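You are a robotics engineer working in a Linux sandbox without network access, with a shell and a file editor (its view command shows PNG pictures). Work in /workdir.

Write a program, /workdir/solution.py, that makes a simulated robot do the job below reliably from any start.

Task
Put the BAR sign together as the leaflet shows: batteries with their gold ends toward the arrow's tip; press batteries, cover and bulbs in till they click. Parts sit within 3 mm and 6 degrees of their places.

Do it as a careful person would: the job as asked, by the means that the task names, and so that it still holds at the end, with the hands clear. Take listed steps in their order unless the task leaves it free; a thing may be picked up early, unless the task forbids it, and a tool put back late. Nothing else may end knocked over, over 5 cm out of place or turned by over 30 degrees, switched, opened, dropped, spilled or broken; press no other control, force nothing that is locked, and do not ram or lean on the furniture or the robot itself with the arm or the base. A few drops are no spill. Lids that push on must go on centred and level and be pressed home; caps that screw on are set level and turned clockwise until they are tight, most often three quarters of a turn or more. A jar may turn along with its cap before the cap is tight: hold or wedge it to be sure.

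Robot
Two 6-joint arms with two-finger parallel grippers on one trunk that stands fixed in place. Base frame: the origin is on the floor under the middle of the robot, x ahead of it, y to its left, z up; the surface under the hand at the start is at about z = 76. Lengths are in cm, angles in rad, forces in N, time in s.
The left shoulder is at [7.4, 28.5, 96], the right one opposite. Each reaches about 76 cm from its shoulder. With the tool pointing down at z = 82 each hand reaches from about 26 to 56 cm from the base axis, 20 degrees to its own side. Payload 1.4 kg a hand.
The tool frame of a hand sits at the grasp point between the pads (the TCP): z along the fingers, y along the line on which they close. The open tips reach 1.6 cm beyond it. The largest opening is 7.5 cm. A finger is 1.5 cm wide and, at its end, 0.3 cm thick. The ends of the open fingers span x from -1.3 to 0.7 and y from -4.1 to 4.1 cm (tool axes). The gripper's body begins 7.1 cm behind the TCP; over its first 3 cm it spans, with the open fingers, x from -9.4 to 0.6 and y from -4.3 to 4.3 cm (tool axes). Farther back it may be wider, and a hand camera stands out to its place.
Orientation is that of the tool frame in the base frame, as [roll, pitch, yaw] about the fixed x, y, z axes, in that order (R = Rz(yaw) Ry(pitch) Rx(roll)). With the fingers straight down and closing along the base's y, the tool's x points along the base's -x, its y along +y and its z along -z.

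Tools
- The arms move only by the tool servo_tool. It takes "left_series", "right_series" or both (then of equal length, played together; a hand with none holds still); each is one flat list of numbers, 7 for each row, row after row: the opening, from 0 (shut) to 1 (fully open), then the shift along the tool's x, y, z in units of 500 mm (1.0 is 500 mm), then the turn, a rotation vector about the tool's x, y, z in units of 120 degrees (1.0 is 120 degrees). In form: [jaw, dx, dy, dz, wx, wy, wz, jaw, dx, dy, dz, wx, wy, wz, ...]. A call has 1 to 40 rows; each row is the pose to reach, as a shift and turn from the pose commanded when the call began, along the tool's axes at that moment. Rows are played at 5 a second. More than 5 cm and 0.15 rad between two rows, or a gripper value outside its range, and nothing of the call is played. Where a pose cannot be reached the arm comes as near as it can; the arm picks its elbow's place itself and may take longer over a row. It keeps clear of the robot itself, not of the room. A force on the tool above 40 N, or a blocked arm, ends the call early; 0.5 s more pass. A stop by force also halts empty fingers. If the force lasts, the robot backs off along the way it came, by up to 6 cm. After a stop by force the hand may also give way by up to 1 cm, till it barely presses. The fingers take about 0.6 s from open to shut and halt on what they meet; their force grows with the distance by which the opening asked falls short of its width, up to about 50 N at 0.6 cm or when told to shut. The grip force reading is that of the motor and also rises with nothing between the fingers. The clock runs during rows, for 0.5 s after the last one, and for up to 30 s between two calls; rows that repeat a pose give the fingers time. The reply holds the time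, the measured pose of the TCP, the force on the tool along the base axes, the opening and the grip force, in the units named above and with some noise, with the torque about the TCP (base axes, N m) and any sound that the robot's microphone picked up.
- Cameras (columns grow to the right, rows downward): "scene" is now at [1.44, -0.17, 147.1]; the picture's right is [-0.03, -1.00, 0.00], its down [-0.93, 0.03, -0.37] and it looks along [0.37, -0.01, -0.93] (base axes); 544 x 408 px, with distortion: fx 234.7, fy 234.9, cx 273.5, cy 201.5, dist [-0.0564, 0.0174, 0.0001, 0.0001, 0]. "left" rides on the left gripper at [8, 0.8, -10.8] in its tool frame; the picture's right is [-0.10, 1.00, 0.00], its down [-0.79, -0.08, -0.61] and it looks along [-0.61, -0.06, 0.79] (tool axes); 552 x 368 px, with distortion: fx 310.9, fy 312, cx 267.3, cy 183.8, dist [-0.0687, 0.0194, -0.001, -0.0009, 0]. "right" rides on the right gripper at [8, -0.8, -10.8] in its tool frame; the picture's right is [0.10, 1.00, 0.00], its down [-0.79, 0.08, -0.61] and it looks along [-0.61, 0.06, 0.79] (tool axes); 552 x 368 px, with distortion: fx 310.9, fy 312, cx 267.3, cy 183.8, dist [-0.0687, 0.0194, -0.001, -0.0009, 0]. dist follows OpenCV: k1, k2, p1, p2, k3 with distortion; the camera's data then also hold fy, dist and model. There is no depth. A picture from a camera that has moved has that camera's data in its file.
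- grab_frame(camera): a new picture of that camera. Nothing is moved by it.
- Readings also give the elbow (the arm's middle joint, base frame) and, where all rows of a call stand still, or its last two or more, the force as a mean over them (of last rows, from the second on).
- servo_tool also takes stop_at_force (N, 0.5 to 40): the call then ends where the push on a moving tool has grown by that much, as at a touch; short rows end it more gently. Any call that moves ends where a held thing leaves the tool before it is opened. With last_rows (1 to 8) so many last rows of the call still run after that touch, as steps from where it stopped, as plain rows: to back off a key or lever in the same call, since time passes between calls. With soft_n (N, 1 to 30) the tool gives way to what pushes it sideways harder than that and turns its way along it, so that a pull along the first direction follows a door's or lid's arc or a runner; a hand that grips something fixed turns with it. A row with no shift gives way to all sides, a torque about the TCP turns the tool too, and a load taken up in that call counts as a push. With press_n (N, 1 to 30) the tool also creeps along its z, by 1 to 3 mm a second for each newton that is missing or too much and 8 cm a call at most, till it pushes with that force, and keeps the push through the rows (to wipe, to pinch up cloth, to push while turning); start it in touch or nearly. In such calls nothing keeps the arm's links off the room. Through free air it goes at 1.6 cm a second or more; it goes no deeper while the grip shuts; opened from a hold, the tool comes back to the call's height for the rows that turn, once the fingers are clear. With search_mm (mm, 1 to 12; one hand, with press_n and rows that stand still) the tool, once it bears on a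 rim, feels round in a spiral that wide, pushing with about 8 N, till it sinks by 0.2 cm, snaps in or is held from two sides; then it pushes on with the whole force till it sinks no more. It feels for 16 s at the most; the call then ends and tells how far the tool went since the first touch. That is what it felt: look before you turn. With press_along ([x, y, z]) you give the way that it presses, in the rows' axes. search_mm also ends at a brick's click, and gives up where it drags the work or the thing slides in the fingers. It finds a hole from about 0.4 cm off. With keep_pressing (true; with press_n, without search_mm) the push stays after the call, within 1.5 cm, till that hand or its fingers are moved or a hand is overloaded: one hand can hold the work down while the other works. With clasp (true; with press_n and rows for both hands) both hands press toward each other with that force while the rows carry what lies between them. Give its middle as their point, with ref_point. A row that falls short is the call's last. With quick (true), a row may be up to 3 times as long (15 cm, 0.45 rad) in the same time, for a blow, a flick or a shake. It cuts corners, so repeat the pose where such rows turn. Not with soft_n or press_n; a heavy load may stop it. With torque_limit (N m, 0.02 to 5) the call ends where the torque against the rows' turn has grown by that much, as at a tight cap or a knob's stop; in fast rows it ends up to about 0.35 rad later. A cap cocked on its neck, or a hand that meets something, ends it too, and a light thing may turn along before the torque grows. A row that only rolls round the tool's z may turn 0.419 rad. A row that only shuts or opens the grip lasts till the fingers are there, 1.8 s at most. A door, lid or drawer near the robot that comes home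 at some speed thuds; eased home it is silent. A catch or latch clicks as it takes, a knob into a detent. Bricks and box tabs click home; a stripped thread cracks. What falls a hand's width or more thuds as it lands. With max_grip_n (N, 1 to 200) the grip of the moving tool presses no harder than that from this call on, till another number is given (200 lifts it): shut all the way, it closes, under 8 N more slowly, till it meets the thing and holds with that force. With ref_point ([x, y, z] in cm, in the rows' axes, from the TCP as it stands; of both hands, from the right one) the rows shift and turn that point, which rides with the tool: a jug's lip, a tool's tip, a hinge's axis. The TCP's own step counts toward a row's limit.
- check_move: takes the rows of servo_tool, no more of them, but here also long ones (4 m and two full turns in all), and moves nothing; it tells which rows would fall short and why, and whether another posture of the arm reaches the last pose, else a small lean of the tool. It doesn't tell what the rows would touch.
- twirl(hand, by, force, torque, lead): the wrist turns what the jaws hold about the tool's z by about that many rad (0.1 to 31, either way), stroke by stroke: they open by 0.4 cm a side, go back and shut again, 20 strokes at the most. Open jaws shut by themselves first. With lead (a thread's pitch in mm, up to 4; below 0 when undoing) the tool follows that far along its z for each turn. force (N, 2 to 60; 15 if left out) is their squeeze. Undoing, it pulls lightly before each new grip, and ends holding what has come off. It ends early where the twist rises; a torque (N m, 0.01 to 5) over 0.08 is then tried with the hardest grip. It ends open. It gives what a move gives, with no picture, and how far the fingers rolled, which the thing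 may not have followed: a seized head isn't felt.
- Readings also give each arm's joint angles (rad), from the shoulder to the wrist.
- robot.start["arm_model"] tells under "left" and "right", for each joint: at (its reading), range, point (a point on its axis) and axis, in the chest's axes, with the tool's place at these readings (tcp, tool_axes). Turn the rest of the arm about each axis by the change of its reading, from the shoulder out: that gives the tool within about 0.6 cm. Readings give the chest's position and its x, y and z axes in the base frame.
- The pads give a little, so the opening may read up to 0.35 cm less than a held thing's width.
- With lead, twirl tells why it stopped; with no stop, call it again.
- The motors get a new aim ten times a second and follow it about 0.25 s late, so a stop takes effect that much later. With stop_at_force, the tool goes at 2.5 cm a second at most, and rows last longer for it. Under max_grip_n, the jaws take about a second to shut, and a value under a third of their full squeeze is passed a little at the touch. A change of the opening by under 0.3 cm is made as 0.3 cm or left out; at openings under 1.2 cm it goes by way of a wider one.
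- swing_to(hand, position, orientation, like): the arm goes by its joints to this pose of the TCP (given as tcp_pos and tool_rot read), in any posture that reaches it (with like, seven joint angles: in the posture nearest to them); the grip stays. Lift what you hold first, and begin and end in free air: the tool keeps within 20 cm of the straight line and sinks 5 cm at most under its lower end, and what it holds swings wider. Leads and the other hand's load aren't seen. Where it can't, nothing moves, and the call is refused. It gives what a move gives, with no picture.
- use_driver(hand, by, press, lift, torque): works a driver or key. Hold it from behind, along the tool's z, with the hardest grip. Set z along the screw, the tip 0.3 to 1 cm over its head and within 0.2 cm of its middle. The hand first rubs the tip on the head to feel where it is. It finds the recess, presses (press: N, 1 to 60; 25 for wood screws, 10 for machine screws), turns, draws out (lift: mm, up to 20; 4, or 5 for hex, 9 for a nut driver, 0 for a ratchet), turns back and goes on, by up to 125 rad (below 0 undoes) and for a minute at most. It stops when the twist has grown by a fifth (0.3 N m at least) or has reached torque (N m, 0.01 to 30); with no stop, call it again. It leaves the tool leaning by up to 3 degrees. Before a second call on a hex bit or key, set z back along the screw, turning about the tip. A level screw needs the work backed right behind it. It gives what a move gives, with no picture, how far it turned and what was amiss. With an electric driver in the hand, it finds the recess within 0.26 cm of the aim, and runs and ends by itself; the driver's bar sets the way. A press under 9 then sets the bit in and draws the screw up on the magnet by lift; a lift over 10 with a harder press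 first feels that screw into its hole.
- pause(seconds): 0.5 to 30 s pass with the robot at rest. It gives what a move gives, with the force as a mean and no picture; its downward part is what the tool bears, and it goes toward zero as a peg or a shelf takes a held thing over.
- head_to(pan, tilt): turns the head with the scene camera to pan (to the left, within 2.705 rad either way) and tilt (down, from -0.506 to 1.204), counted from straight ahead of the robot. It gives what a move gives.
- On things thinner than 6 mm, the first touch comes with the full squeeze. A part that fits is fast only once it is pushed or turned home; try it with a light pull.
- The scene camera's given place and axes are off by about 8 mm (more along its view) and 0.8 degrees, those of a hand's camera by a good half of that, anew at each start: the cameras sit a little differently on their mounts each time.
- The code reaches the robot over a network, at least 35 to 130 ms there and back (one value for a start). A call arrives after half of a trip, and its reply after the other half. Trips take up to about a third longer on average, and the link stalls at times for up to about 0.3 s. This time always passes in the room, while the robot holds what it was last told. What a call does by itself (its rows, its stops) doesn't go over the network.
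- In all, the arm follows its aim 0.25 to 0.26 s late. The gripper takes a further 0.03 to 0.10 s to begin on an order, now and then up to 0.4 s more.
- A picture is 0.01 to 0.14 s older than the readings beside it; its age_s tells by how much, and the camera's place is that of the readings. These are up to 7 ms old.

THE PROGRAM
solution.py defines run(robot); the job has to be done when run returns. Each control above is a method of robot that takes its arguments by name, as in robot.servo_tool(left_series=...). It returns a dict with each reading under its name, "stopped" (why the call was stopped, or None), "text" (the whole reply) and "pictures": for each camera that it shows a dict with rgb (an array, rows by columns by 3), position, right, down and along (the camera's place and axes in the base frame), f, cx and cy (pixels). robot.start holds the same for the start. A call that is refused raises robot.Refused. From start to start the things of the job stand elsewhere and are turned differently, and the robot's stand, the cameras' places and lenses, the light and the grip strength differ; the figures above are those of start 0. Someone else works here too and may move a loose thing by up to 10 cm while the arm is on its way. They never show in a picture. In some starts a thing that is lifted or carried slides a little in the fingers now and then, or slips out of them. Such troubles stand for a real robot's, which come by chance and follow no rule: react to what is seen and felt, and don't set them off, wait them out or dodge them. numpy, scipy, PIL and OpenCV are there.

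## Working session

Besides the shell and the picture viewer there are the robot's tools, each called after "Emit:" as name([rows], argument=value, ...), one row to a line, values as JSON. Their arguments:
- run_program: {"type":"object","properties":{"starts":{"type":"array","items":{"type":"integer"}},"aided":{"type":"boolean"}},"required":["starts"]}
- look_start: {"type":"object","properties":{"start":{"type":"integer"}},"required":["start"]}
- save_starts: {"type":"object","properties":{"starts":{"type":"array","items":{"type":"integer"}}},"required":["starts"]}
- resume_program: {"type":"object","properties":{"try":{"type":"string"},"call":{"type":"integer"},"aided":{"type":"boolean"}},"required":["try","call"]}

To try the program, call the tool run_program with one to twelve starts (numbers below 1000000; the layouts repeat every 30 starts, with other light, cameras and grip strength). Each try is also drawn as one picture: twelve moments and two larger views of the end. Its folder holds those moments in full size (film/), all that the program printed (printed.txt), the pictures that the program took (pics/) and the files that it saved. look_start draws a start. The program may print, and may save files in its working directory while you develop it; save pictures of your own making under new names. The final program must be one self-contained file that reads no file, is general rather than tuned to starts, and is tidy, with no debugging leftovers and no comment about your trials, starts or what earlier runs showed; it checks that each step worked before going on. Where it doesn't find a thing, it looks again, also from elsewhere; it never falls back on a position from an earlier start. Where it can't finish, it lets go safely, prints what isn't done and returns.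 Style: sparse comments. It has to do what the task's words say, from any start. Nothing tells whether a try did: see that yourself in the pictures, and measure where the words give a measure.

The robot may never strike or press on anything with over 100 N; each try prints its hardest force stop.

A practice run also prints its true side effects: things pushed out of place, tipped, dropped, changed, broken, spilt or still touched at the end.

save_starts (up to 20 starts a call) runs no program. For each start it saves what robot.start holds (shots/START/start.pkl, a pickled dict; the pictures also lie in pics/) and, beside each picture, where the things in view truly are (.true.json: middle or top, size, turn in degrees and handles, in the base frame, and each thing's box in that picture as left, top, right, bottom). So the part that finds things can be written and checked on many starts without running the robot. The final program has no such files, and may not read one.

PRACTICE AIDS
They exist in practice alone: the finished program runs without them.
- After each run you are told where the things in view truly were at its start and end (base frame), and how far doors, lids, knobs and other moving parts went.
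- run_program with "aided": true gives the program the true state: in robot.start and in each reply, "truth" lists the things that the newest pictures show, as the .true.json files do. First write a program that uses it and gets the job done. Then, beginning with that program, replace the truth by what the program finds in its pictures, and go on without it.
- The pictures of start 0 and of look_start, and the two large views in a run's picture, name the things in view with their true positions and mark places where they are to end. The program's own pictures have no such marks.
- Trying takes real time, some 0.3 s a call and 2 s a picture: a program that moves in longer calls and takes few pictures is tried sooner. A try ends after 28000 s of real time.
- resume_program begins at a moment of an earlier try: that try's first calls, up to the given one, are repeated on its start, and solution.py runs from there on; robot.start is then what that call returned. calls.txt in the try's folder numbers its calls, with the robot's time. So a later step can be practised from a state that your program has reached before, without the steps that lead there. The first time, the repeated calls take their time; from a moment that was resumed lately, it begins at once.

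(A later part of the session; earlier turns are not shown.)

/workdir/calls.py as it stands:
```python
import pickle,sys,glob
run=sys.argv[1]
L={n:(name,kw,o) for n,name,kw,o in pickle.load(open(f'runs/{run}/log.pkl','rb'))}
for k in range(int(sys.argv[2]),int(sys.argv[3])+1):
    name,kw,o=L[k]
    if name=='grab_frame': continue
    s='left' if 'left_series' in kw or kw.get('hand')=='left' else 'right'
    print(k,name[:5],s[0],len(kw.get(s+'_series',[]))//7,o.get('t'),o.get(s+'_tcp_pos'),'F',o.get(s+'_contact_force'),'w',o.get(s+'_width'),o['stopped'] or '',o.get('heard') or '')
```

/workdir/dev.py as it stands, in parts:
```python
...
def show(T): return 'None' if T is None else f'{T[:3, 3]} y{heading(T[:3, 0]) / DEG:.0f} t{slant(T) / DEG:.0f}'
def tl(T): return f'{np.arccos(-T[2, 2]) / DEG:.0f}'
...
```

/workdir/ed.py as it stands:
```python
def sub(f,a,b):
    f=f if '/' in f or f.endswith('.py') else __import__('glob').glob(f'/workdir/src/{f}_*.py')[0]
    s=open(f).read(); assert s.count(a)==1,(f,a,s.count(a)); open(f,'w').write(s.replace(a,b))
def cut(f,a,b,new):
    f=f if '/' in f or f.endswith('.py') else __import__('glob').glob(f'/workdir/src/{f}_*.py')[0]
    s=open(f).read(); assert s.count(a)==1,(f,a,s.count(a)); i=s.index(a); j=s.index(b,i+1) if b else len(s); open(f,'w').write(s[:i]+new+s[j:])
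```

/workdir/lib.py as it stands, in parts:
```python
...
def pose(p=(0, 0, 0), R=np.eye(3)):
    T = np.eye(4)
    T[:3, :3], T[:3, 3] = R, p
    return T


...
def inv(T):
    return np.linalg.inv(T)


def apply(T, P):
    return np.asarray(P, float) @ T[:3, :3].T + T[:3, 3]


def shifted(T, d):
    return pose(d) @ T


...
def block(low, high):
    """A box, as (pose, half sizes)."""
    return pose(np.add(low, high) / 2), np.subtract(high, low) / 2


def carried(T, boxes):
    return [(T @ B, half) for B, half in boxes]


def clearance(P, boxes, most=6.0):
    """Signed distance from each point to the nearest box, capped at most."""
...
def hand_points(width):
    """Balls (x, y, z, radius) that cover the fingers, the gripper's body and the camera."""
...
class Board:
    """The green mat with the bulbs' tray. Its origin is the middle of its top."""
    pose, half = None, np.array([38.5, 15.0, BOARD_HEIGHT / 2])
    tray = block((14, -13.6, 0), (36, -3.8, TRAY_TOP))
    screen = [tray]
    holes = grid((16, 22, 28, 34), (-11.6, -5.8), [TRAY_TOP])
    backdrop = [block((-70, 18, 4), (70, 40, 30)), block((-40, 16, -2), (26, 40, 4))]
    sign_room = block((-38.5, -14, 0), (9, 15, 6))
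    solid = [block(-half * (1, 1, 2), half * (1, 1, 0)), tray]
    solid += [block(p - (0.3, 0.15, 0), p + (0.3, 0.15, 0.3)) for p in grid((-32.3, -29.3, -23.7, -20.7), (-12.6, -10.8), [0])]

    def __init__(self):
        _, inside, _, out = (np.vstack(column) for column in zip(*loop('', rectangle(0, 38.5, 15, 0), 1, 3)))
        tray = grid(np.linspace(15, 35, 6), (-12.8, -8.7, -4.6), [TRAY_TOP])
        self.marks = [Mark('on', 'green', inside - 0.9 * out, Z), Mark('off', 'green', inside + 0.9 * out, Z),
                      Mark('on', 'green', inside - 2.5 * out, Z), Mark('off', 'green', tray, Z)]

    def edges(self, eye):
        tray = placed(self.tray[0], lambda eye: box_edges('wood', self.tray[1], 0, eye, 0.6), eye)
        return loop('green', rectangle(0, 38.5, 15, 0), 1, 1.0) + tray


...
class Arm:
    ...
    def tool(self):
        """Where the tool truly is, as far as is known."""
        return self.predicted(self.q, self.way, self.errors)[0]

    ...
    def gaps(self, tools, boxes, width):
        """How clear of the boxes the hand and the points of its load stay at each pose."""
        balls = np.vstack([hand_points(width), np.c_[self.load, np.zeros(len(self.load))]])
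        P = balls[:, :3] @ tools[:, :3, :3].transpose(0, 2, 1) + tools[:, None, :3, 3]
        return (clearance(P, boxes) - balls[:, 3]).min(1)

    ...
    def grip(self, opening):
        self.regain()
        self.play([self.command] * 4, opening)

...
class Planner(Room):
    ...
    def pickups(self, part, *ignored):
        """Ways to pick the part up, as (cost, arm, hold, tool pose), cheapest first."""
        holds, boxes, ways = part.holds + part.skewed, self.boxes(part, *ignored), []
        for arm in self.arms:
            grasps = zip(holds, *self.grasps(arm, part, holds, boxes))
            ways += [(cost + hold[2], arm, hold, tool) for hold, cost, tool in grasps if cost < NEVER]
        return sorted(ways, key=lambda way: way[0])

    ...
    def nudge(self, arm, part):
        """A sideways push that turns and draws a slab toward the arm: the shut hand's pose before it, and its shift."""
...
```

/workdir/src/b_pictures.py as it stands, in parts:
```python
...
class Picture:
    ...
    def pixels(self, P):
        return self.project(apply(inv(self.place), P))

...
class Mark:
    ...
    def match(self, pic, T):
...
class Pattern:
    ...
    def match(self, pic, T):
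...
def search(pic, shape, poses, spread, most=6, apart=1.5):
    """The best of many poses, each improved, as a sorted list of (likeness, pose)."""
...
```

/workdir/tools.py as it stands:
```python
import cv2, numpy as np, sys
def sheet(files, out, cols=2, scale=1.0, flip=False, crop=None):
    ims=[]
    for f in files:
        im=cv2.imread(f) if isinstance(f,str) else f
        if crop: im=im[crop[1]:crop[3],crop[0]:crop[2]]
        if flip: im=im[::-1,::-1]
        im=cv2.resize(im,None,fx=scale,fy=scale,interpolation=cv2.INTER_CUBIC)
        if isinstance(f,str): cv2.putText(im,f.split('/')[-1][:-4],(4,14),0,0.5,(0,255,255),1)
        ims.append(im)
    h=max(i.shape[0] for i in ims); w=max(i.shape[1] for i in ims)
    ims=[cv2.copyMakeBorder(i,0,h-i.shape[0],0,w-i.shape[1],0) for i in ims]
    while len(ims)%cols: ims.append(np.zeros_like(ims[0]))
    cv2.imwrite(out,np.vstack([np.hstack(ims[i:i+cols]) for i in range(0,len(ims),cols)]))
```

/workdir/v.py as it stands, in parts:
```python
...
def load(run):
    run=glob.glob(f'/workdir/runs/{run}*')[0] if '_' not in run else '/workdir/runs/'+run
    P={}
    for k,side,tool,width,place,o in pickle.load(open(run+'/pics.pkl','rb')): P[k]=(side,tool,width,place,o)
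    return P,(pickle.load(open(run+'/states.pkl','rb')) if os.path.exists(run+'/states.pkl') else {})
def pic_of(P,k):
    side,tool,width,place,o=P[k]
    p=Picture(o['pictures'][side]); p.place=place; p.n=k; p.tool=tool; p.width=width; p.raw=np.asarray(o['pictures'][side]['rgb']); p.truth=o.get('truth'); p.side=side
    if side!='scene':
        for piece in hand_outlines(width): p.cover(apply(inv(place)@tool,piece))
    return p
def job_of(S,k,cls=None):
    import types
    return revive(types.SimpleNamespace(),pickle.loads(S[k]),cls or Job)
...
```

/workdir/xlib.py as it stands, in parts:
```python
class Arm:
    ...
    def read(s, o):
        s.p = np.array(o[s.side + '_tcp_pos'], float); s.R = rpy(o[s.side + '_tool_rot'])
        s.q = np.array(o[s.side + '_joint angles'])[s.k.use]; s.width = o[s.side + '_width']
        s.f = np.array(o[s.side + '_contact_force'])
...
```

View /workdir/v/a.png

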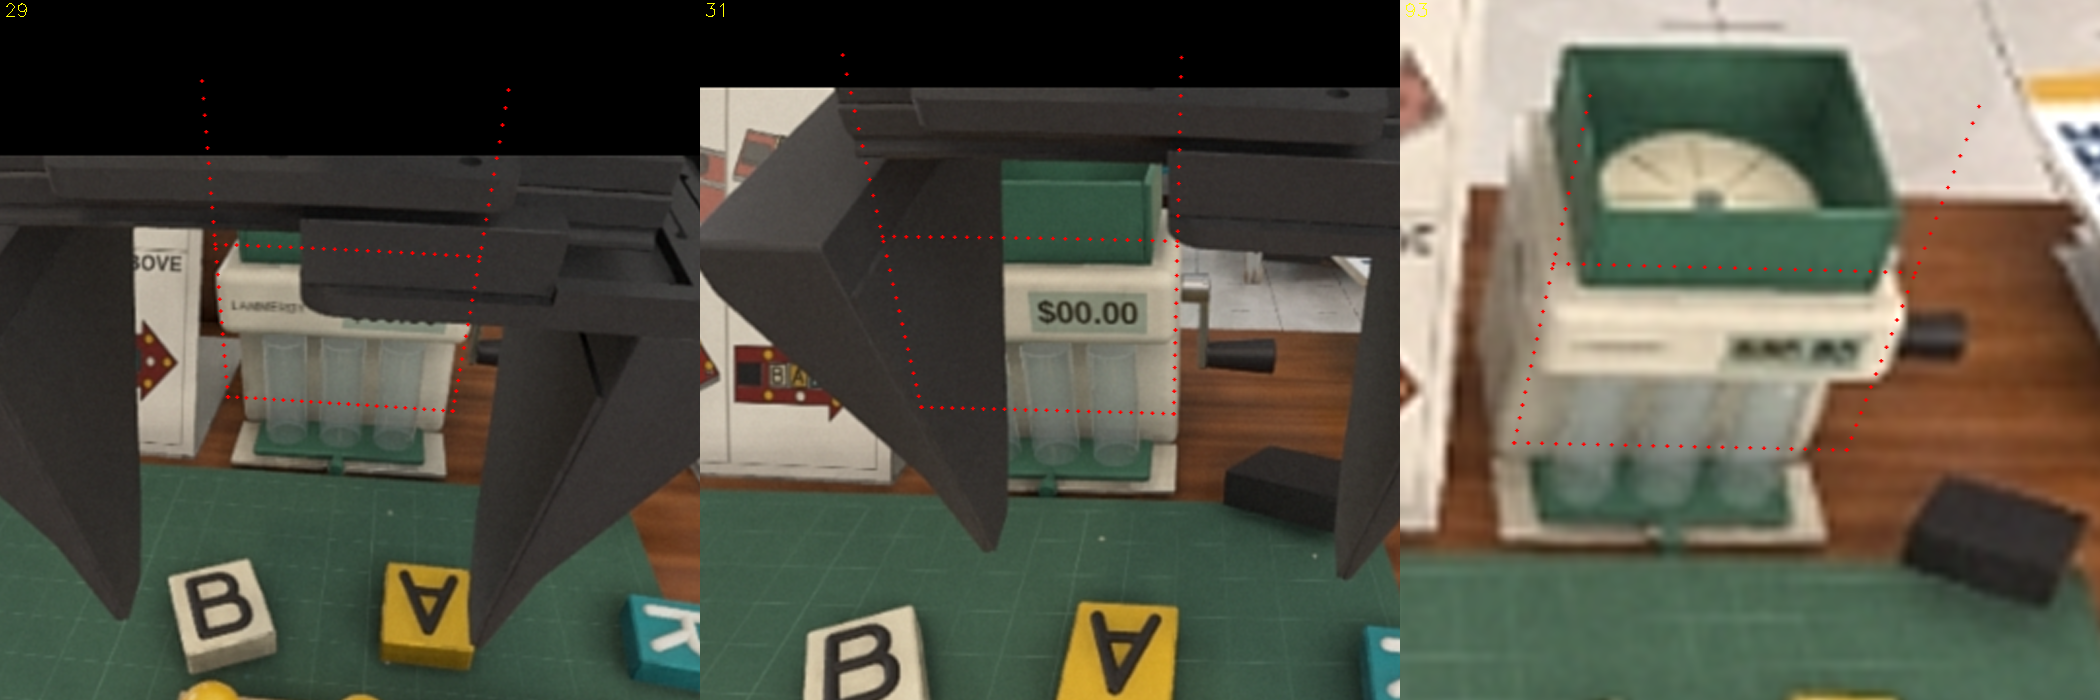

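View /workdir/runs/032_start34/film/04_211s.png

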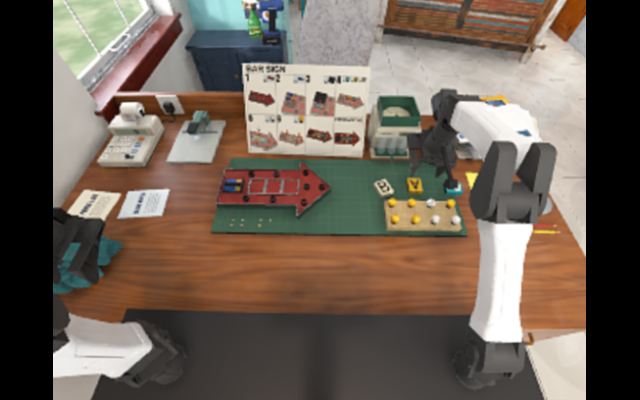

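```bash
cd /workdir && cat > t61.py <<'E'
from v import *
from scipy.optimize import least_squares
P,S=load('032_start34'); j=job_of(S,86)
def px(k,c,half,u):
    p=pic_of(P,k); c=p.pixels(np.array(c,float)); s=700/(2*half)*(1 if p.side=='scene' else -1)
    return p,c+(np.array(u)-350)/s
A=lambda u:px(29,(74,-26,85),170,u); B=lambda u:px(31,(74,-26,85),170,u); C=lambda u:px(93,(76,-28,85),45,u)
for name,obs in {'ledge top right':[B((477,272)),C((503,318))],'ledge bot right':[B((477,338)),C((487,378)),A((472,335))],'ledge top left':[A((218,278)),C((145,320))],'ledge bot left':[A((222,330)),C((148,375))],
  'hopper top right':[B((450,183)),C((495,210))],'base right':[B((476,490)),C((426,540)),A((445,476))],'base left':[A((232,470)),C((103,538))]}.items():
    r=least_squares(lambda X:np.concatenate([p.pixels(X)-u for p,u in obs]),[74,-30,85.]); print(name,apply(inv(j.board.pose),r.x),np.abs(r.fun).max().round(1))
print(show(j.board.pose))
E
python3 t61.py; python3 - <<'E'
import json,glob
for s in range(20):
    T=json.load(open(f'/workdir/shots/{s}/pics/000_scene.true.json')) if glob.glob(f'/workdir/shots/{s}/pics/000_scene.true.json') else None
    T=T if isinstance(T,list) else T.get('things',T)
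    d={t['name']:t for t in T}
    c=d.get('coin tube rack',{}).get('centre'); b=(d.get('green project board') or {}).get('centre'); sg=(d.get('arrow sign') or {}).get('centre'); cv=(d.get('battery cover') or {})
    print(s,c,b,sg,cv.get('centre'),cv.get('yaw'))
E
```

```text
ledge top right [27.02 17.06 12.69] 0.9
ledge bot right [27.16 16.79  9.55] 2.6
ledge top left [12.2  17.08 12.31] 1.2
ledge bot left [12.42 16.34  9.51] 0.1
hopper top right [25.61 18.73 16.56] 0.2
base right [27.25 17.24 -0.95] 0.9
base left [12.15 16.92 -1.32] 0.7
[56.13 -5.73 77.2 ] y-91 t0
0 None None None [66.0, -41.2, 78.2] 9.0
1 None None None [76.8, -33.9, 77.9] 85.0
2 None [55.5, -5.5, 77.5] [56.0, 14.9, 78.8] [69.8, -40.9, 78.2] -80.0
3 None None None [70.3, -39.4, 78.2] 102.0
4 None None [56.0, 14.9, 78.8] [71.0, -39.7, 78.2] 59.0
5 None [60.5, -10.5, 77.5] [61.0, 9.9, 78.8] [70.1, -49.5, 78.1] -4.0
6 None None None [70.4, -42.1, 78.0] -22.0
7 None None [61.0, 9.9, 78.8] [71.3, -42.0, 78.2] -90.0
8 None None None [76.4, -44.4, 78.0] 85.0
9 None [60.5, -10.5, 77.5] [61.0, 9.9, 78.8] [70.2, -40.6, 78.2] 36.0
10 None None None [70.2, -26.3, 78.2] -110.0
11 None None None [69.9, -26.8, 78.2] -17.0
12 None None None [73.7, -35.5, 78.2] -102.0
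13 None None None [65.0, -41.2, 78.2] -6.0
14 None None None [71.3, -42.0, 78.2] -90.0
15 None None None [71.8, -34.0, 78.2] -122.0
16 None None None [74.2, -36.8, 78.1] -178.0
17 None None None [63.3, -43.4, 78.2] -98.0
18 None None None [76.2, -33.4, 78.1] -59.0
19 None None None [74.5, -32.9, 78.2] 95.0
```

```bash
cd /workdir && cat t50.py | head -40; cat > t62.py <<'E'
from v import *
import re
ledge=block((11.7,16.2,-2),(27.6,40,13.5))
old=list(Board.backdrop)
for run in sorted(glob.glob('runs/0[23][0-9]_start*/out.txt')):
    name=run.split('/')[1]
    if name<'028': continue
    txt=open(run).read()
    ks=re.findall(r'^(\d+)  plan cover (.*)$',txt,re.M)
    if not ks: continue
    try: P,S=load(name)
    except Exception: continue
    k=int(ks[0][0]); 
    later=[n for n in sorted(S) if n>k][0]
    j=job_of(S,later); c=j.parts[2]
    if c.pose is None: continue
    b=(inv(j.board.pose)@c.pose)
    if b[1,3]<10: continue
    out=[]
    for bd in (old,old+[ledge]):
        Board.backdrop=bd
        w=j.pickups(c,*[p for p in j.loose if p is not c])
        out.append('None' if not w else f'{w[0][0]:.1f} n{len(w)} tilt {tl(w[0][3])} span {w[0][2][1]:.1f}')
    print(name,show(b),'|',ks[0][1],'|',out,flush=True)
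E
python3 t62.py
```

```text
from v import *
P,S=load('029_start18'); job=job_of(S,99); arm=job.arms[1]; cover=job.parts[2]
for q in job.parts[3:6]: q.pose=None
az=-5*DEG; d=rot(Z*az)@X
def place(r,rel):
    p=arm.base+r*d; p[2]=0; g=job.ground(*job.loose); p[2]=g(p[None])[0]
    Cover.rests=[level(Z*1.04,az+rel*DEG)]
    T=job.settled(cover,[p]); 
    if p[2]<77: return T[-1]
    return T[0]
if __name__=='__main__':
  rels=range(0,180,15) if sys.argv[1]=='a' else range(0,180,15)
  print('    ',*['%5d'%a for a in rels])
  for r in ((66,67.5,69,70) if sys.argv[1]=='a' else (70.7,71.4,72,72.6)):
    row=[]
    for rel in rels:
        cover.pose=place(r,rel); w=job.pickups(cover)
        row.append('%5.0f'%w[0][0] if w else '    -')
    print(r,*row,'z %.2f t%.0f'%(cover.pose[2,3],slant(cover.pose)/DEG))
028_start0 [35.69 10.49  0.86] y-81 t0 | 9.7 right tilt 45 span 6.1 direct False | ['1.6 n221 tilt 40 span 5.9', '1.6 n221 tilt 40 span 5.9']
028_start1 [33.51 16.36  0.49] y175 t17 | None | ['7.1 n30 tilt 53 span 6.7', '7.1 n28 tilt 53 span 6.7']
028_start4 [33.72 15.26  1.24] y-31 t15 | 19.4 right tilt 46 span 7.0 direct False | ['5.7 n33 tilt 52 span 6.8', '7.3 n9 tilt 51 span 7.0']
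029_start14 [31.57 10.88  1.16] y-0 t1 | None | ['4.5 n44 tilt 45 span 6.7', '4.5 n44 tilt 45 span 6.7']
029_start15 [33.64 11.1   0.92] y-32 t1 | 15.7 right tilt 49 span 6.7 direct False | ['6.8 n32 tilt 44 span 6.8', '6.8 n32 tilt 44 span 6.8']
029_start18 [32.84 15.55  0.86] y-149 t15 | None | ['19.8 n1 tilt 56 span 7.0', '19.8 n1 tilt 56 span 7.0']
029_start19 [32.5  13.84  0.99] y-175 t1 | 19.2 right tilt 44 span 6.7 direct False | ['4.5 n38 tilt 49 span 6.7', '4.5 n38 tilt 49 span 6.7']
030_start18 [32.78 15.82  0.82] y30 t13 | None | ['None', 'None']
031_start31 [36.7  23.7  -0.33] y-40 t1 | None | ['None', 'None']
031_start32 [35.34 14.14  0.84] y9 t1 | 11.0 right tilt 44 span 6.7 direct False | ['2.5 n102 tilt 49 span 6.7', '2.5 n102 tilt 49 span 6.7']
031_start36 [36.68 14.77  0.61] y-113 t15 | 13.5 right tilt 40 span 5.9 direct False | ['2.6 n138 tilt 45 span 5.9', '2.6 n138 tilt 45 span 5.9']
031_start38 [33.55 16.04  0.87] y175 t18 | 23.5 right tilt 52 span 6.7 direct False | ['9.0 n15 tilt 52 span 6.7', '9.0 n15 tilt 52 span 6.7']
031_start42 [34.72 12.97  0.75] y-11 t1 | 14.7 right tilt 49 span 6.7 direct False | ['6.0 n29 tilt 49 span 6.7', '6.0 n29 tilt 49 span 6.7']
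031_start46 [36.41 13.33  0.67] y-88 t13 | 15.9 right tilt 51 span 5.9 direct False | ['5.6 n68 tilt 50 span 6.2', '5.6 n68 tilt 50 span 6.2']
031_start48 [32.98 15.84  0.91] y-149 t15 | None | ['None', 'None']
032_start30 [35.64 10.45  0.93] y98 t1 | 9.5 right tilt 40 span 6.1 direct False | ['1.6 n222 tilt 40 span 5.9', '1.6 n222 tilt 40 span 5.9']
032_start34 [34.02 15.25  1.14] y149 t16 | 19.8 right tilt 46 span 7.0 direct False | ['5.7 n33 tilt 52 span 6.7', '7.2 n8 tilt 51 span 7.0']
032_start37 [31.49 10.79  1.07] y180 t2 | None | ['5.4 n29 tilt 43 span 6.7', '5.4 n29 tilt 43 span 6.7']
032_start44 [31.39 10.85  1.01] y-180 t0 | None | ['4.6 n45 tilt 45 span 6.7', '4.6 n45 tilt 45 span 6.7']
032_start45 [33.46 11.28  1.02] y148 t1 | 14.7 right tilt 50 span 6.7 direct False | ['6.5 n39 tilt 50 span 6.7', '6.5 n39 tilt 50 span 6.7']
032_start49 [32.46 13.8   0.97] y-175 t1 | 18.8 right tilt 44 span 6.7 direct False | ['4.6 n37 tilt 49 span 6.7', '4.6 n37 tilt 49 span 6.7']
```

```bash
cd /workdir && cat > t63.py <<'E'
from v import *
ledge=block((11.7,16.2,-2),(27.6,40,13.5))
old=list(Board.backdrop)
for name,ks in (('031_start48',(88,97,112,114,123)),('030_start18',None),('028_start1',None)):
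    P,S=load(name)
    if ks is None:
        import re
        ks=[int(k) for k in re.findall(r'^(\d+)  spot cover',open(f'runs/{name}/out.txt').read(),re.M)][1:8]
    for k in ks:
        if k not in S: continue
        j=job_of(S,k); c=j.parts[2]; arm=j.arms[1]
        if c.pose is None or c.pose[0,3]<60: continue
        out=[]
        for bd in (old,old+[ledge]):
            Board.backdrop=bd
            w=j.pickups(c,*[p for p in j.loose if p is not c]); t,sh=j.nudge(arm,c)
            out.append(('None' if not w else f'{w[0][0]:.1f} n{len(w)} tilt {tl(w[0][3])} span {w[0][2][1]:.1f}')+f' nudge {sh}')
        print(name,k,show(inv(j.board.pose)@c.pose),out,'gap now %.2f'%arm.gaps(arm.tool[None],carried(j.board.pose,[ledge]),arm.width)[0],flush=True)
E
python3 t63.py
```

```text
031_start48 88 [32.98 15.84  0.91] y-149 t15 ['None nudge [-2.05  1.88  0.  ]', 'None nudge [-2.05  1.88  0.  ]'] gap now 3.40
031_start48 97 [31.83 16.4   0.82] y-157 t13 ['17.1 n1 tilt 52 span 7.0 nudge [-1.77  2.15  0.  ]', '17.1 n1 tilt 52 span 7.0 nudge [-1.77  2.15  0.  ]'] gap now 3.40
031_start48 112 [31.61 16.48  0.75] y-157 t14 ['None nudge [-1.76  2.15  0.  ]', 'None nudge [-1.76  2.15  0.  ]'] gap now 1.79
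031_start48 114 [31.61 16.48  0.75] y-157 t14 ['None nudge [-1.76  2.15  0.  ]', 'None nudge [-1.76  2.15  0.  ]'] gap now 3.40
031_start48 123 [30.88 17.1   0.55] y-170 t12 ['12.0 n6 tilt 53 span 6.8 nudge [-1.27  2.48  0.  ]', '12.3 n4 tilt 53 span 6.7 nudge [-1.27  2.48  0.  ]'] gap now 0.63
030_start18 108 [32.69 15.76  0.61] y31 t15 ['None nudge [-2.03  1.91  0.  ]', 'None nudge [-2.03  1.91  0.  ]'] gap now 3.40
030_start18 110 [31.7  16.01  0.7 ] y24 t14 ['16.2 n2 tilt 52 span 7.0 nudge [-1.78  2.14  0.  ]', '16.2 n2 tilt 52 span 7.0 nudge [-1.78  2.14  0.  ]'] gap now 2.07
028_start1 95 [33.51 16.36  0.49] y175 t17 ['7.1 n30 tilt 53 span 6.7 nudge [-0.62  2.22  0.  ]', '7.1 n28 tilt 53 span 6.7 nudge [-0.62  2.22  0.  ]'] gap now 2.00
```

```bash
cd /workdir && python3 - <<'E'
from ed import *
sub('d',"""    backdrop = [block((-70, 18, 4), (70, 40, 30)), block((-40, 16, -2), (26, 40, 4))]
""","""    backdrop = [block((-70, 18, 4), (70, 40, 30)), block((-40, 16, -2), (26, 40, 4)), block((11.7, 16.2, -2), (27.6, 40, 13.5))]
""")
E
python3 calls.py 032_start39 54 84; echo; python3 calls.py 032_start39 103 108;  python3 v.py 032_start39 55 58 66 69 77 80
```

```text
54 servo l 3 106.6 [62.55, 23.94, 83.18] F [-0.9, 1.5, 0.4] w 1.3  
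56 servo l 4 108.1 [62.54, 23.91, 82.17] F [-0.3, 0.5, 0.0] w 1.3  
57 servo l 5 109.7 [62.56, 24.0, 81.62] F [-1.3, 0.2, 2.8] w 1.3  
59 servo l 5 111.4 [62.53, 24.12, 81.11] F [-0.8, 0.2, 7.4] w 1.3  
60 servo l 6 113.2 [62.39, 24.2, 80.86] F [-4.1, 0.6, 15.8] w 1.3  
61 servo l 6 114.9 [62.14, 24.26, 80.49] F [-1.7, 0.0, 22.2] w 1.3  
62 servo l 6 116.7 [61.91, 24.35, 79.78] F [-2.8, -1.3, 28.0] w 1.3  
63 servo l 6 118.5 [61.79, 24.36, 79.58] F [2.0, -0.2, 35.8] w 1.3  
64 servo l 10 121.0 [61.64, 24.28, 81.52] F [9.1, -0.1, -5.0] w 1.3  
65 servo l 7 123.0 [61.58, 24.14, 81.53] F [1.4, 0.5, -1.3] w 1.3  
67 servo l 7 125.3 [61.08, 24.43, 81.52] F [7.8, 0.1, 1.0] w 1.3  
68 servo l 5 126.8 [61.02, 24.47, 81.38] F [1.7, -0.5, 4.4] w 1.3  
70 servo l 6 128.8 [60.9, 24.53, 81.18] F [2.6, 0.7, 9.0] w 1.3  
71 servo l 6 130.6 [60.72, 24.51, 80.9] F [0.7, 1.0, 15.0] w 1.3  
72 servo l 6 132.3 [60.5, 24.5, 80.59] F [-2.9, 0.1, 21.2] w 1.3  
73 servo l 6 134.2 [60.16, 24.43, 79.84] F [-2.3, -0.3, 27.0] w 1.3  
74 servo l 6 135.9 [60.12, 24.59, 79.64] F [5.8, 0.0, 37.1] w 1.3  
75 servo l 10 138.5 [59.86, 24.46, 81.44] F [-2.8, -0.5, -4.1] w 1.3  
76 servo l 7 140.5 [59.74, 24.48, 81.54] F [9.9, -0.3, -1.7] w 1.3  
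78 servo l 7 142.8 [58.82, 24.23, 81.5] F [5.1, -0.5, -1.0] w 1.3  
79 servo l 5 144.3 [58.78, 24.3, 81.39] F [2.5, 0.6, 3.8] w 1.3  
81 servo l 6 146.4 [58.68, 24.45, 81.18] F [-2.1, 0.6, 8.4] w 1.3  
82 servo l 6 148.2 [58.48, 24.5, 80.89] F [-0.1, -0.8, 16.7] w 1.3  snap
83 servo l 9 150.5 [58.76, 24.37, 81.29] F [-1.7, -0.1, 0.7] w 1.3  
84 servo l 4 151.9 [58.81, 24.41, 81.34] F [-1.7, -0.1, 0.5] w 2.09  

103 servo l 4 182.7 [56.08, 23.74, 82.29] F [3.1, -0.4, 1.0] w 1.3  
104 servo l 4 184.0 [56.01, 23.93, 81.62] F [0.6, -0.8, 3.7] w 1.3  
106 servo l 5 185.7 [55.98, 23.94, 81.37] F [0.7, -1.2, 8.8] w 1.3  
107 servo l 5 187.3 [55.91, 24.02, 80.85] F [1.1, 0.3, 14.3] w 1.3  snap
108 servo l 7 189.2 [56.07, 23.85, 81.15] F [0.9, -0.5, 2.0] w 1.3  
```

View /workdir/v/a.png

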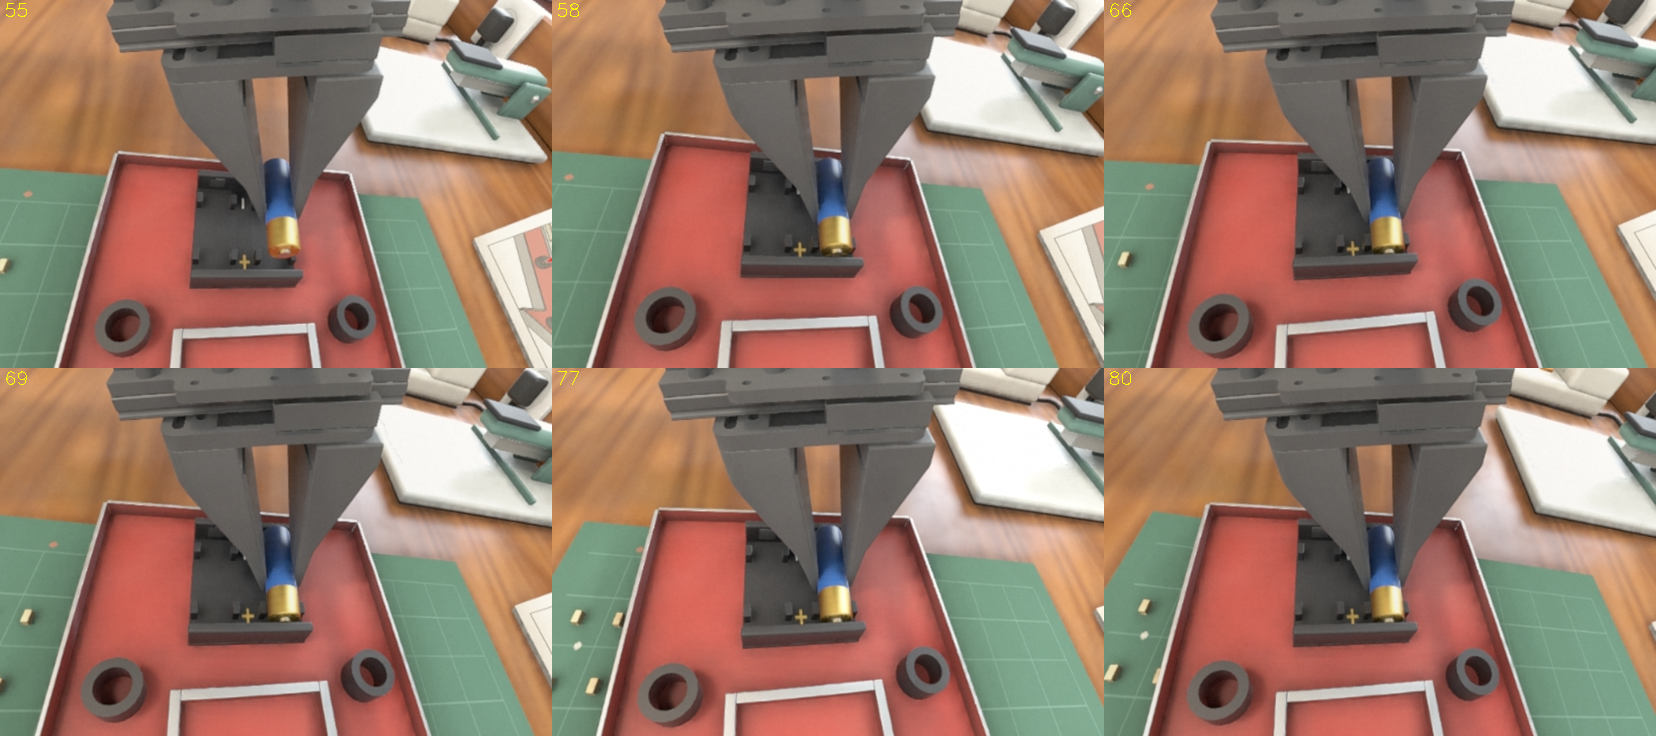

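```bash
cd /workdir && python3 - <<'E'
from v import *
P,S=load('032_start39')
for k in (55,58,66,69,77,80,86,87,105,112,114):
    if k not in P: continue
    o=P[k][4]; d={}
    for t in o['truth']:
        if t['name'] in('arrow sign','battery') and 'centre' in t and t['centre'][0]>50: d[t['name']]=(t['centre'],t['yaw'],t['tilt'])
    print(k,tl(P[k][1]),d)
# all presses: force at snap for batteries over the recent runs
import re
for f in sorted(glob.glob('runs/03[12]*/out.txt')):
    txt=open(f).read(); cur=None; out=[]
    for l in txt.split('\n'):
        m=re.search(r'ADVANCE (\w+)',l)
        if m: cur=m.group(1)
        if 'snap' in l: out.append(cur[0]+re.search(r'F \[\s*\S+\s+\S+\s+(\S+?)\s*\]',l).group(1).split('.')[0])
    print(f.split('/')[1],' '.join(out))
E
```

```text
55 15 {'battery': ([62.3, 23.4, 81.9], -90.0, 153), 'arrow sign': ([61.0, 9.9, 78.8], -90.0, 0)}
58 15 {'battery': ([62.4, 23.4, 80.4], -90.0, 153), 'arrow sign': ([61.0, 9.8, 78.8], -90.0, 0)}
66 12 {'battery': ([61.3, 23.5, 80.2], -90.0, 151), 'arrow sign': ([60.3, 10.0, 78.8], -88.0, 0)}
69 14 {'battery': ([60.8, 23.6, 80.2], -88.0, 153), 'arrow sign': ([60.1, 10.0, 78.8], -87.0, 0)}
77 12 {'battery': ([59.4, 23.7, 80.1], -86.0, 152), 'arrow sign': ([59.3, 10.1, 78.8], -84.0, 0)}
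80 13 {'battery': ([58.6, 23.7, 80.1], -84.0, 154), 'arrow sign': ([58.9, 10.1, 78.8], -83.0, 0)}
87 13 {'battery': ([58.6, 23.7, 80.0], -84.0, 154), 'arrow sign': ([58.8, 10.1, 78.8], -83.0, 0)}
105 1 {'battery': ([58.6, 23.7, 80.0], -84.0, 154), 'arrow sign': ([58.8, 10.1, 78.8], -83.0, 0)}
112 0 {'battery': ([58.6, 23.7, 80.0], -84.0, 154), 'arrow sign': ([58.8, 10.1, 78.8], -83.0, 0)}
114 180 {'battery': ([58.6, 23.7, 80.0], -84.0, 154)}
031_start31 b7 b7
031_start32 b7 b5 c15 w15 w16 w16 y15 y16 y15 y15 y15
031_start35 b7 b6 c15 w17 w16 w15 y15 y16 y16 y15 y15
031_start36 b15 b14 c16 w16 w16 w15 y15 y17 y17 y15 y16
031_start38 b28 b7 c15 w16 w15 w16 y16 y16 y15 y15 y14
031_start42 b7 b14 c15 w15 w15 w15 y14 y16 y15 y16 y14
031_start46 b15 b15 c16 w16 w16 w16 y15 y15 y16 y15 y14
031_start48 b15 b14 c15 w16 w15 w15 y15 y14 y16 y14 y15
032_start30 b15 b14 c16 w15 w16
032_start33 b15 b6 c16 w15 w17 w14 y16 y16 y16 y15 y15
032_start34 b13 b15 c14 w15 w17 w14 y16 y14 y16 y17 y15
032_start37 b8 b7 c16 w16 w16 w16 y16 y16 y16 y14 y12
032_start39 b16 b14 c15 w15 w16 w16 y15 y15 y15 y16 y17
032_start40 b7 b7 c15 w15 w17 w15 y15 y15 y16 y16 y15
032_start41 b8 b7 c15 w16 w18 w16 y17 y16 y15 y16 y15
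032_start43 b15 b7 c15 w16 w15 w16 y15 y16 y15 y15 y16
032_start44 b1 b7 c16 w16 w16 w18 y16 y16 y16 y16 y16
032_start45 b14 b6 c16 w15 w15 w15 y16 y15 y15 y25 y16
032_start47 b7 b7 c16 w15 w15 w17 y14 y15 y15 y15 y15
032_start49 b5 b7 c15 w17 w16 w14 y16 y15 y16 y17 y16
```

```bash
cd /workdir && cat > t64.py <<'E'
from v import *
import re
rows=[]
for f in sorted(glob.glob('runs/02[89]*/out.txt')+glob.glob('runs/03[12]*/out.txt')):
    name=f.split('/')[1]; P,S=load(name); cur=None; last=None; F=None
    for l in open(f):
        m=re.search(r'ADVANCE (\w+)',l)
        if m: cur=m.group(1)
        if cur!='battery': continue
        m=re.match(r'(\d+)\s+obs \[(.*?)\] \[(.*?)\]',l)
        if m: last=(int(m.group(1)),m.group(2),m.group(3)); F=None
        if 'snap' in l: F=float(re.search(r'F \[\s*\S+\s+\S+\s+(\S+?)\s*\]',l).group(1))
        if 'pressed' in l and last[0] in S:
            j=job_of(S,last[0]); g=inv(j.grip); 
            T=j.arm.tool; B=T@j.grip; up=(inv(pose(R=B[:3,:3]))@np.eye(4))[:3,2]
            balls=hand_points(j.arm.width)[:,:3]; W=apply(T,balls)-B[:3,3]
            sign=j.sign.pose; seat=j.place
            tool=shifted(T,seat[:3,3]-B[:3,3])
            gap=clearance(apply(tool,balls[:60]),carried(sign,j.sign.solid)).min()
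            rows.append((F or 99,name,last[0],W[:,2].min(),gap,tl(T),j.grip[:3,3],last[1],last[2]))
for r in sorted(rows,key=lambda r:r[3]):
    print('%4.0f %s %d low %.2f gap %.2f tilt %s'%r[:6],r[6],'|',' '.join(r[7].split()),'|',' '.join(r[8].split()))
E
python3 t64.py
```

```text
  99 029_start16 109 low -1.00 gap -0.32 tilt 30 [-0.11  0.11  1.11] | -0.07 -0.11 -0.11 | -30.3 2.8 -4.
  99 029_start16 97 low -0.99 gap -0.34 tilt 29 [-0.11  0.11  1.11] | -0.09 0.22 0.37 | 0.2 0.1 -0.
  99 032_start45 158 low -0.76 gap 0.26 tilt 27 [ 0.   -0.04  1.29] | 0.01 -0.39 0.13 | -0.2 0.4 -0.6
  99 032_start45 128 low -0.76 gap 0.29 tilt 27 [ 0.   -0.04  1.29] | -0.07 0.07 0.14 | 0. 0.4 0.2
  99 032_start45 143 low -0.76 gap 0.24 tilt 27 [ 0.   -0.04  1.29] | -0.08 0.29 0.19 | 0.2 0.5 0.1
  99 032_start45 117 low -0.75 gap 0.22 tilt 27 [ 0.   -0.04  1.29] | -0.07 -0.07 0.13 | -0.1 0.7 0.2
  99 032_start45 104 low -0.75 gap 0.23 tilt 27 [ 0.   -0.04  1.29] | -0.08 0.19 0.25 | 0.5 0.4 -0.2
  99 032_start45 171 low -0.75 gap 0.25 tilt 27 [ 0.   -0.04  1.29] | -0.06 0.05 0.14 | 0.3 0.5 -0.1
  99 032_start45 89 low -0.74 gap 0.17 tilt 26 [ 0.01 -0.04  1.3 ] | -0.1 0.18 0.93 | 1.1 -0.2 0.1
   9 032_start41 80 low -0.68 gap 0.16 tilt 18 [ 0.22 -0.02  1.19] | -0.03 -0.03 0.45 | -0.9 -0.3 -0.2
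  15 032_start45 207 low -0.67 gap 0.16 tilt 12 [ 0.13 -0.04  1.11] | -0.05 -0.06 0.46 | -1.3 0.1 0.1
   7 031_start35 83 low -0.65 gap 0.03 tilt 14 [ 0.06 -0.01  1.2 ] | -0.02 -0.07 0.51 | 0.5 0.2 -0.3
  99 032_start39 58 low -0.65 gap 0.00 tilt 15 [ 0.1  -0.01  1.17] | -0.04 0.15 0.35 | 0.4 0.1 0.4
  99 029_start16 82 low -0.65 gap 0.00 tilt 24 [-0.17  0.15  1.4 ] | -0.44 0.28 0.37 | -1.4 0.2 -0.4
  14 028_start1 48 low -0.65 gap 0.20 tilt 15 [-0.   -0.01  1.24] | -0.23 0.17 0.4 | 0.2 0.7 0.4
   8 029_start18 47 low -0.64 gap -0.07 tilt 17 [0.02 0.   1.28] | 0.01 -0.16 0.32 | 0.5 0. 0.1
   7 031_start35 64 low -0.64 gap -0.01 tilt 17 [ 0.03 -0.02  1.28] | -0.01 -0.07 0.46 | 0.2 0.2 -0.1
  14 029_start19 49 low -0.64 gap 0.15 tilt 9 [-0.04 -0.01  1.09] | -0.06 0.01 0.52 | -1.5 0. -0.4
   8 031_start42 49 low -0.64 gap -0.00 tilt 15 [ 0.17 -0.04  1.24] | 0.04 0.23 0.3 | -0.2 -0.3 0.8
   8 029_start14 52 low -0.63 gap -0.01 tilt 26 [ 0.15 -0.02  1.4 ] | -0.01 -0.18 0.35 | -0.1 -0.1 -0.5
   7 032_start33 71 low -0.63 gap 0.15 tilt 14 [ 0.14 -0.01  1.21] | -0.03 0.13 0.38 | 0.5 -0.1 0.6
  15 028_start11 73 low -0.63 gap 0.31 tilt 13 [-0.06 -0.03  1.23] | -0.04 0.12 0.44 | -0.5 -0.1 0.1
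   1 032_start44 65 low -0.63 gap 0.02 tilt 18 [ 0.12 -0.03  1.25] | 0.07 0.13 0.34 | 0.4 -0.2 -0.
   8 032_start37 63 low -0.62 gap 0.01 tilt 20 [ 0.03 -0.02  1.35] | 0. -0.1 0.31 | -0.4 0. -0.4
  16 029_start14 79 low -0.62 gap 0.01 tilt 12 [0.18 0.   1.15] | -0.03 0.1 0.42 | 1. 0.2 0.5
  28 031_start38 53 low -0.62 gap 0.14 tilt 20 [ 0.09 -0.06  1.36] | 0.06 0.21 0.25 | 1. -0.2 0.9
  15 031_start46 70 low -0.62 gap 0.08 tilt 13 [ 0.21 -0.02  1.2 ] | -0.05 0.16 0.39 | 0.2 0.1 0.5
  16 028_start11 51 low -0.62 gap 0.14 tilt 20 [ 0.15 -0.03  1.32] | -0.02 -0.06 0.5 | 0.3 0. 0.3
  99 032_start39 69 low -0.62 gap 0.14 tilt 14 [ 0.06 -0.01  1.2 ] | 0.05 0.13 0.08 | 0.9 1. -0.9
   8 032_start44 89 low -0.61 gap 0.12 tilt 15 [ 0.17 -0.03  1.27] | -0.12 0.11 0.41 | -0.1 0.5 -0.6
   8 028_start9 71 low -0.60 gap 0.06 tilt 9 [-0.03 -0.01  1.15] | -0.06 0.1 0.4 | 0.6 0.1 0.4
  17 032_start39 80 low -0.60 gap 0.20 tilt 13 [ 0.09 -0.02  1.21] | 0.06 0.11 0.06 | 0.8 1.6 -1.9
   8 032_start40 74 low -0.58 gap 0.10 tilt 13 [-0.01  0.01  1.27] | -0.06 -0.07 0.43 | -0.6 0.3 -0.4
  16 032_start33 49 low -0.58 gap 0.11 tilt 18 [ 0.15 -0.02  1.34] | -0.09 0.18 0.43 | 0.4 0.1 0.9
  99 029_start16 121 low -0.58 gap 0.07 tilt 58 [0.4  0.21 1.43] | -0.08 -0.04 0.38 | -0.7 0. 0.1
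   7 029_start15 52 low -0.57 gap 0.35 tilt 15 [ 0.12 -0.04  1.32] | 0. 0.16 0.32 | 0. 0.2 0.1
  15 031_start46 50 low -0.57 gap 0.12 tilt 19 [ 0.01 -0.02  1.4 ] | -0.35 0.13 0.45 | -0.4 0.5 0.6
  16 028_start0 50 low -0.57 gap 0.32 tilt 9 [-0.02 -0.04  1.19] | -0.01 0.14 0.39 | 0.2 -0. 0.6
  16 032_start43 48 low -0.56 gap 0.04 tilt 11 [-0.01 -0.02  1.24] | -0.01 0.17 0.36 | 0. -0.1 0.4
   7 032_start40 53 low -0.56 gap 0.09 tilt 17 [ 0.17 -0.03  1.35] | -0.06 0.26 0.33 | 1.1 0.3 0.4
  15 029_start17 67 low -0.56 gap 0.17 tilt 12 [ 0.1  -0.01  1.23] | -0.06 -0.13 0.39 | -0.3 -0. -0.5
  15 028_start0 70 low -0.56 gap 0.32 tilt 1 [-0.16 -0.03  1.04] | -0.07 0.12 0.4 | 0.5 0.1 0.1
   8 032_start37 82 low -0.56 gap 0.11 tilt 15 [ 0.01 -0.01  1.32] | -0.05 -0.01 0.45 | -0.5 0. -0.3
  13 029_start18 68 low -0.56 gap 0.08 tilt 14 [ 0.31 -0.01  1.24] | -0.04 0.07 0.47 | -0.1 0.2 -0.1
   8 031_start38 75 low -0.55 gap 0.06 tilt 12 [ 0.04 -0.01  1.23] | -0.06 0.07 0.43 | 0.5 0.2 0.3
  99 029_start16 70 low -0.55 gap 0.11 tilt 23 [-0.07  0.15  1.46] | -0.37 0.17 0.43 | -0.5 0.3 0.2
   7 031_start32 49 low -0.54 gap 0.25 tilt 11 [ 0.17 -0.    1.24] | -0.05 -0.01 0.51 | -0.2 0.3 -0.5
   8 028_start9 51 low -0.54 gap 0.20 tilt 15 [ 0.2  -0.01  1.29] | -0.01 0.1 0.34 | 0.1 0.1 0.2
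   8 028_start1 68 low -0.53 gap 0.34 tilt 13 [0.15 0.01 1.3 ] | -0.05 -0.14 0.38 | 1.1 0.3 0.1
   8 032_start47 70 low -0.53 gap 0.21 tilt 12 [ 0.07 -0.    1.26] | -0.07 -0.14 0.32 | -1.3 0.4 -0.5
   8 032_start47 51 low -0.53 gap 0.23 tilt 13 [ 0.13 -0.01  1.3 ] | 0.01 -0.06 0.39 | -0.3 -0. 0.5
   6 032_start49 48 low -0.53 gap 0.08 tilt 17 [ 0.13 -0.01  1.38] | -0.01 -0.08 0.45 | -0.3 0. -0.2
   7 031_start31 48 low -0.52 gap 0.16 tilt 18 [0.21 0.01 1.39] | -0.01 -0.09 0.4 | -0.7 0.2 -0.
   9 029_start17 48 low -0.51 gap 0.25 tilt 14 [ 0.05 -0.    1.34] | -0.01 -0.07 0.39 | -0.5 -0.1 -0.3
  15 028_start13 48 low -0.51 gap 0.09 tilt 12 [ 0.03 -0.04  1.31] | 0.01 0.18 0.32 | 0. -0. -0.2
   7 032_start41 99 low -0.51 gap 0.26 tilt 15 [ 0.09 -0.03  1.39] | -0.06 0.08 0.42 | 0.5 0.1 0.6
  14 031_start42 70 low -0.49 gap 0.26 tilt 13 [ 0.17 -0.01  1.33] | -0.03 -0.02 0.56 | 0.5 0.1 -0.3
  16 032_start34 69 low -0.48 gap 0.19 tilt 9 [ 0.13 -0.01  1.22] | -0.07 -0.11 0.37 | 0.1 0.2 -0.1
  15 029_start15 71 low -0.48 gap 0.24 tilt 13 [ 0.16 -0.03  1.35] | -0.03 0.14 0.38 | 0.6 -0. 0.8
  16 031_start48 48 low -0.48 gap 0.21 tilt 17 [0.17 0.01 1.43] | -0.02 -0.1 0.4 | -1. -0.1 -0.6
   7 032_start49 73 low -0.48 gap 0.16 tilt 13 [ 0.11 -0.01  1.35] | -0.04 -0.1 0.31 | -0.6 0.2 -0.4
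  15 028_start4 47 low -0.48 gap 0.15 tilt 9 [ 0.04 -0.02  1.26] | -0.06 0.26 0.34 | -0.1 0.1 1.5
  16 032_start30 51 low -0.46 gap 0.40 tilt 11 [ 0.17 -0.05  1.33] | 0. 0.15 0.39 | 0.5 -0.1 1.2
  14 031_start36 71 low -0.44 gap 0.17 tilt 11 [ 0.21 -0.02  1.3 ] | -0.05 0.15 0.4 | 0.6 0.2 0.1
  10 029_start19 69 low -0.43 gap 0.20 tilt 13 [ 0.16 -0.02  1.38] | -0.02 -0.12 0.3 | -1.6 0.4 -0.7
   7 032_start43 69 low -0.43 gap 0.26 tilt 9 [0.04 0.   1.32] | -0.06 -0.07 0.45 | 0.3 0.2 -0.7
   7 028_start13 69 low -0.42 gap 0.24 tilt 10 [ 0.1  -0.02  1.32] | -0.06 -0.08 0.49 | 0.9 0.2 -0.5
  14 032_start39 105 low -0.42 gap 0.32 tilt 1 [-0.1  -0.01  1.2 ] | -0.08 0.1 0.41 | 0.1 0.3 0.
  15 031_start36 51 low -0.41 gap 0.20 tilt 10 [-0.09 -0.01  1.38] | -0.02 -0.06 0.54 | 0. 0.3 -0.3
   5 031_start32 69 low -0.40 gap 0.36 tilt 13 [0.05 0.01 1.42] | -0.06 0.15 0.38 | 0.9 0.3 -0.6
  15 032_start30 71 low -0.40 gap 0.43 tilt 2 [-0.18 -0.03  1.24] | -0.03 0.07 0.43 | 1.2 0.2 -0.
   7 031_start31 67 low -0.39 gap 0.30 tilt 13 [ 0.24 -0.01  1.42] | -0.04 0.17 0.43 | 1. 0.1 1.
  14 031_start48 70 low -0.39 gap 0.22 tilt 13 [ 0.08 -0.    1.46] | -0.08 0.07 0.47 | 1.4 0.2 1.3
  14 032_start34 47 low -0.38 gap 0.24 tilt 9 [-0.03 -0.03  1.37] | -0.03 0.18 0.37 | -1. 0.2 -0.2
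  14 028_start4 69 low -0.38 gap 0.31 tilt 9 [0.15 0.01 1.33] | -0.07 -0.03 0.48 | -0.3 0.2 0.2
  99 032_start45 78 low -0.37 gap 0.52 tilt 16 [ 0.2  -0.05  1.5 ] | 0.05 0.01 0.84 | 3.1 -0.1 0.6
   7 032_start45 227 low -0.36 gap 0.25 tilt 13 [ 0.24 -0.05  1.45] | -0.03 0.15 0.36 | 0.8 0.1 1.
```

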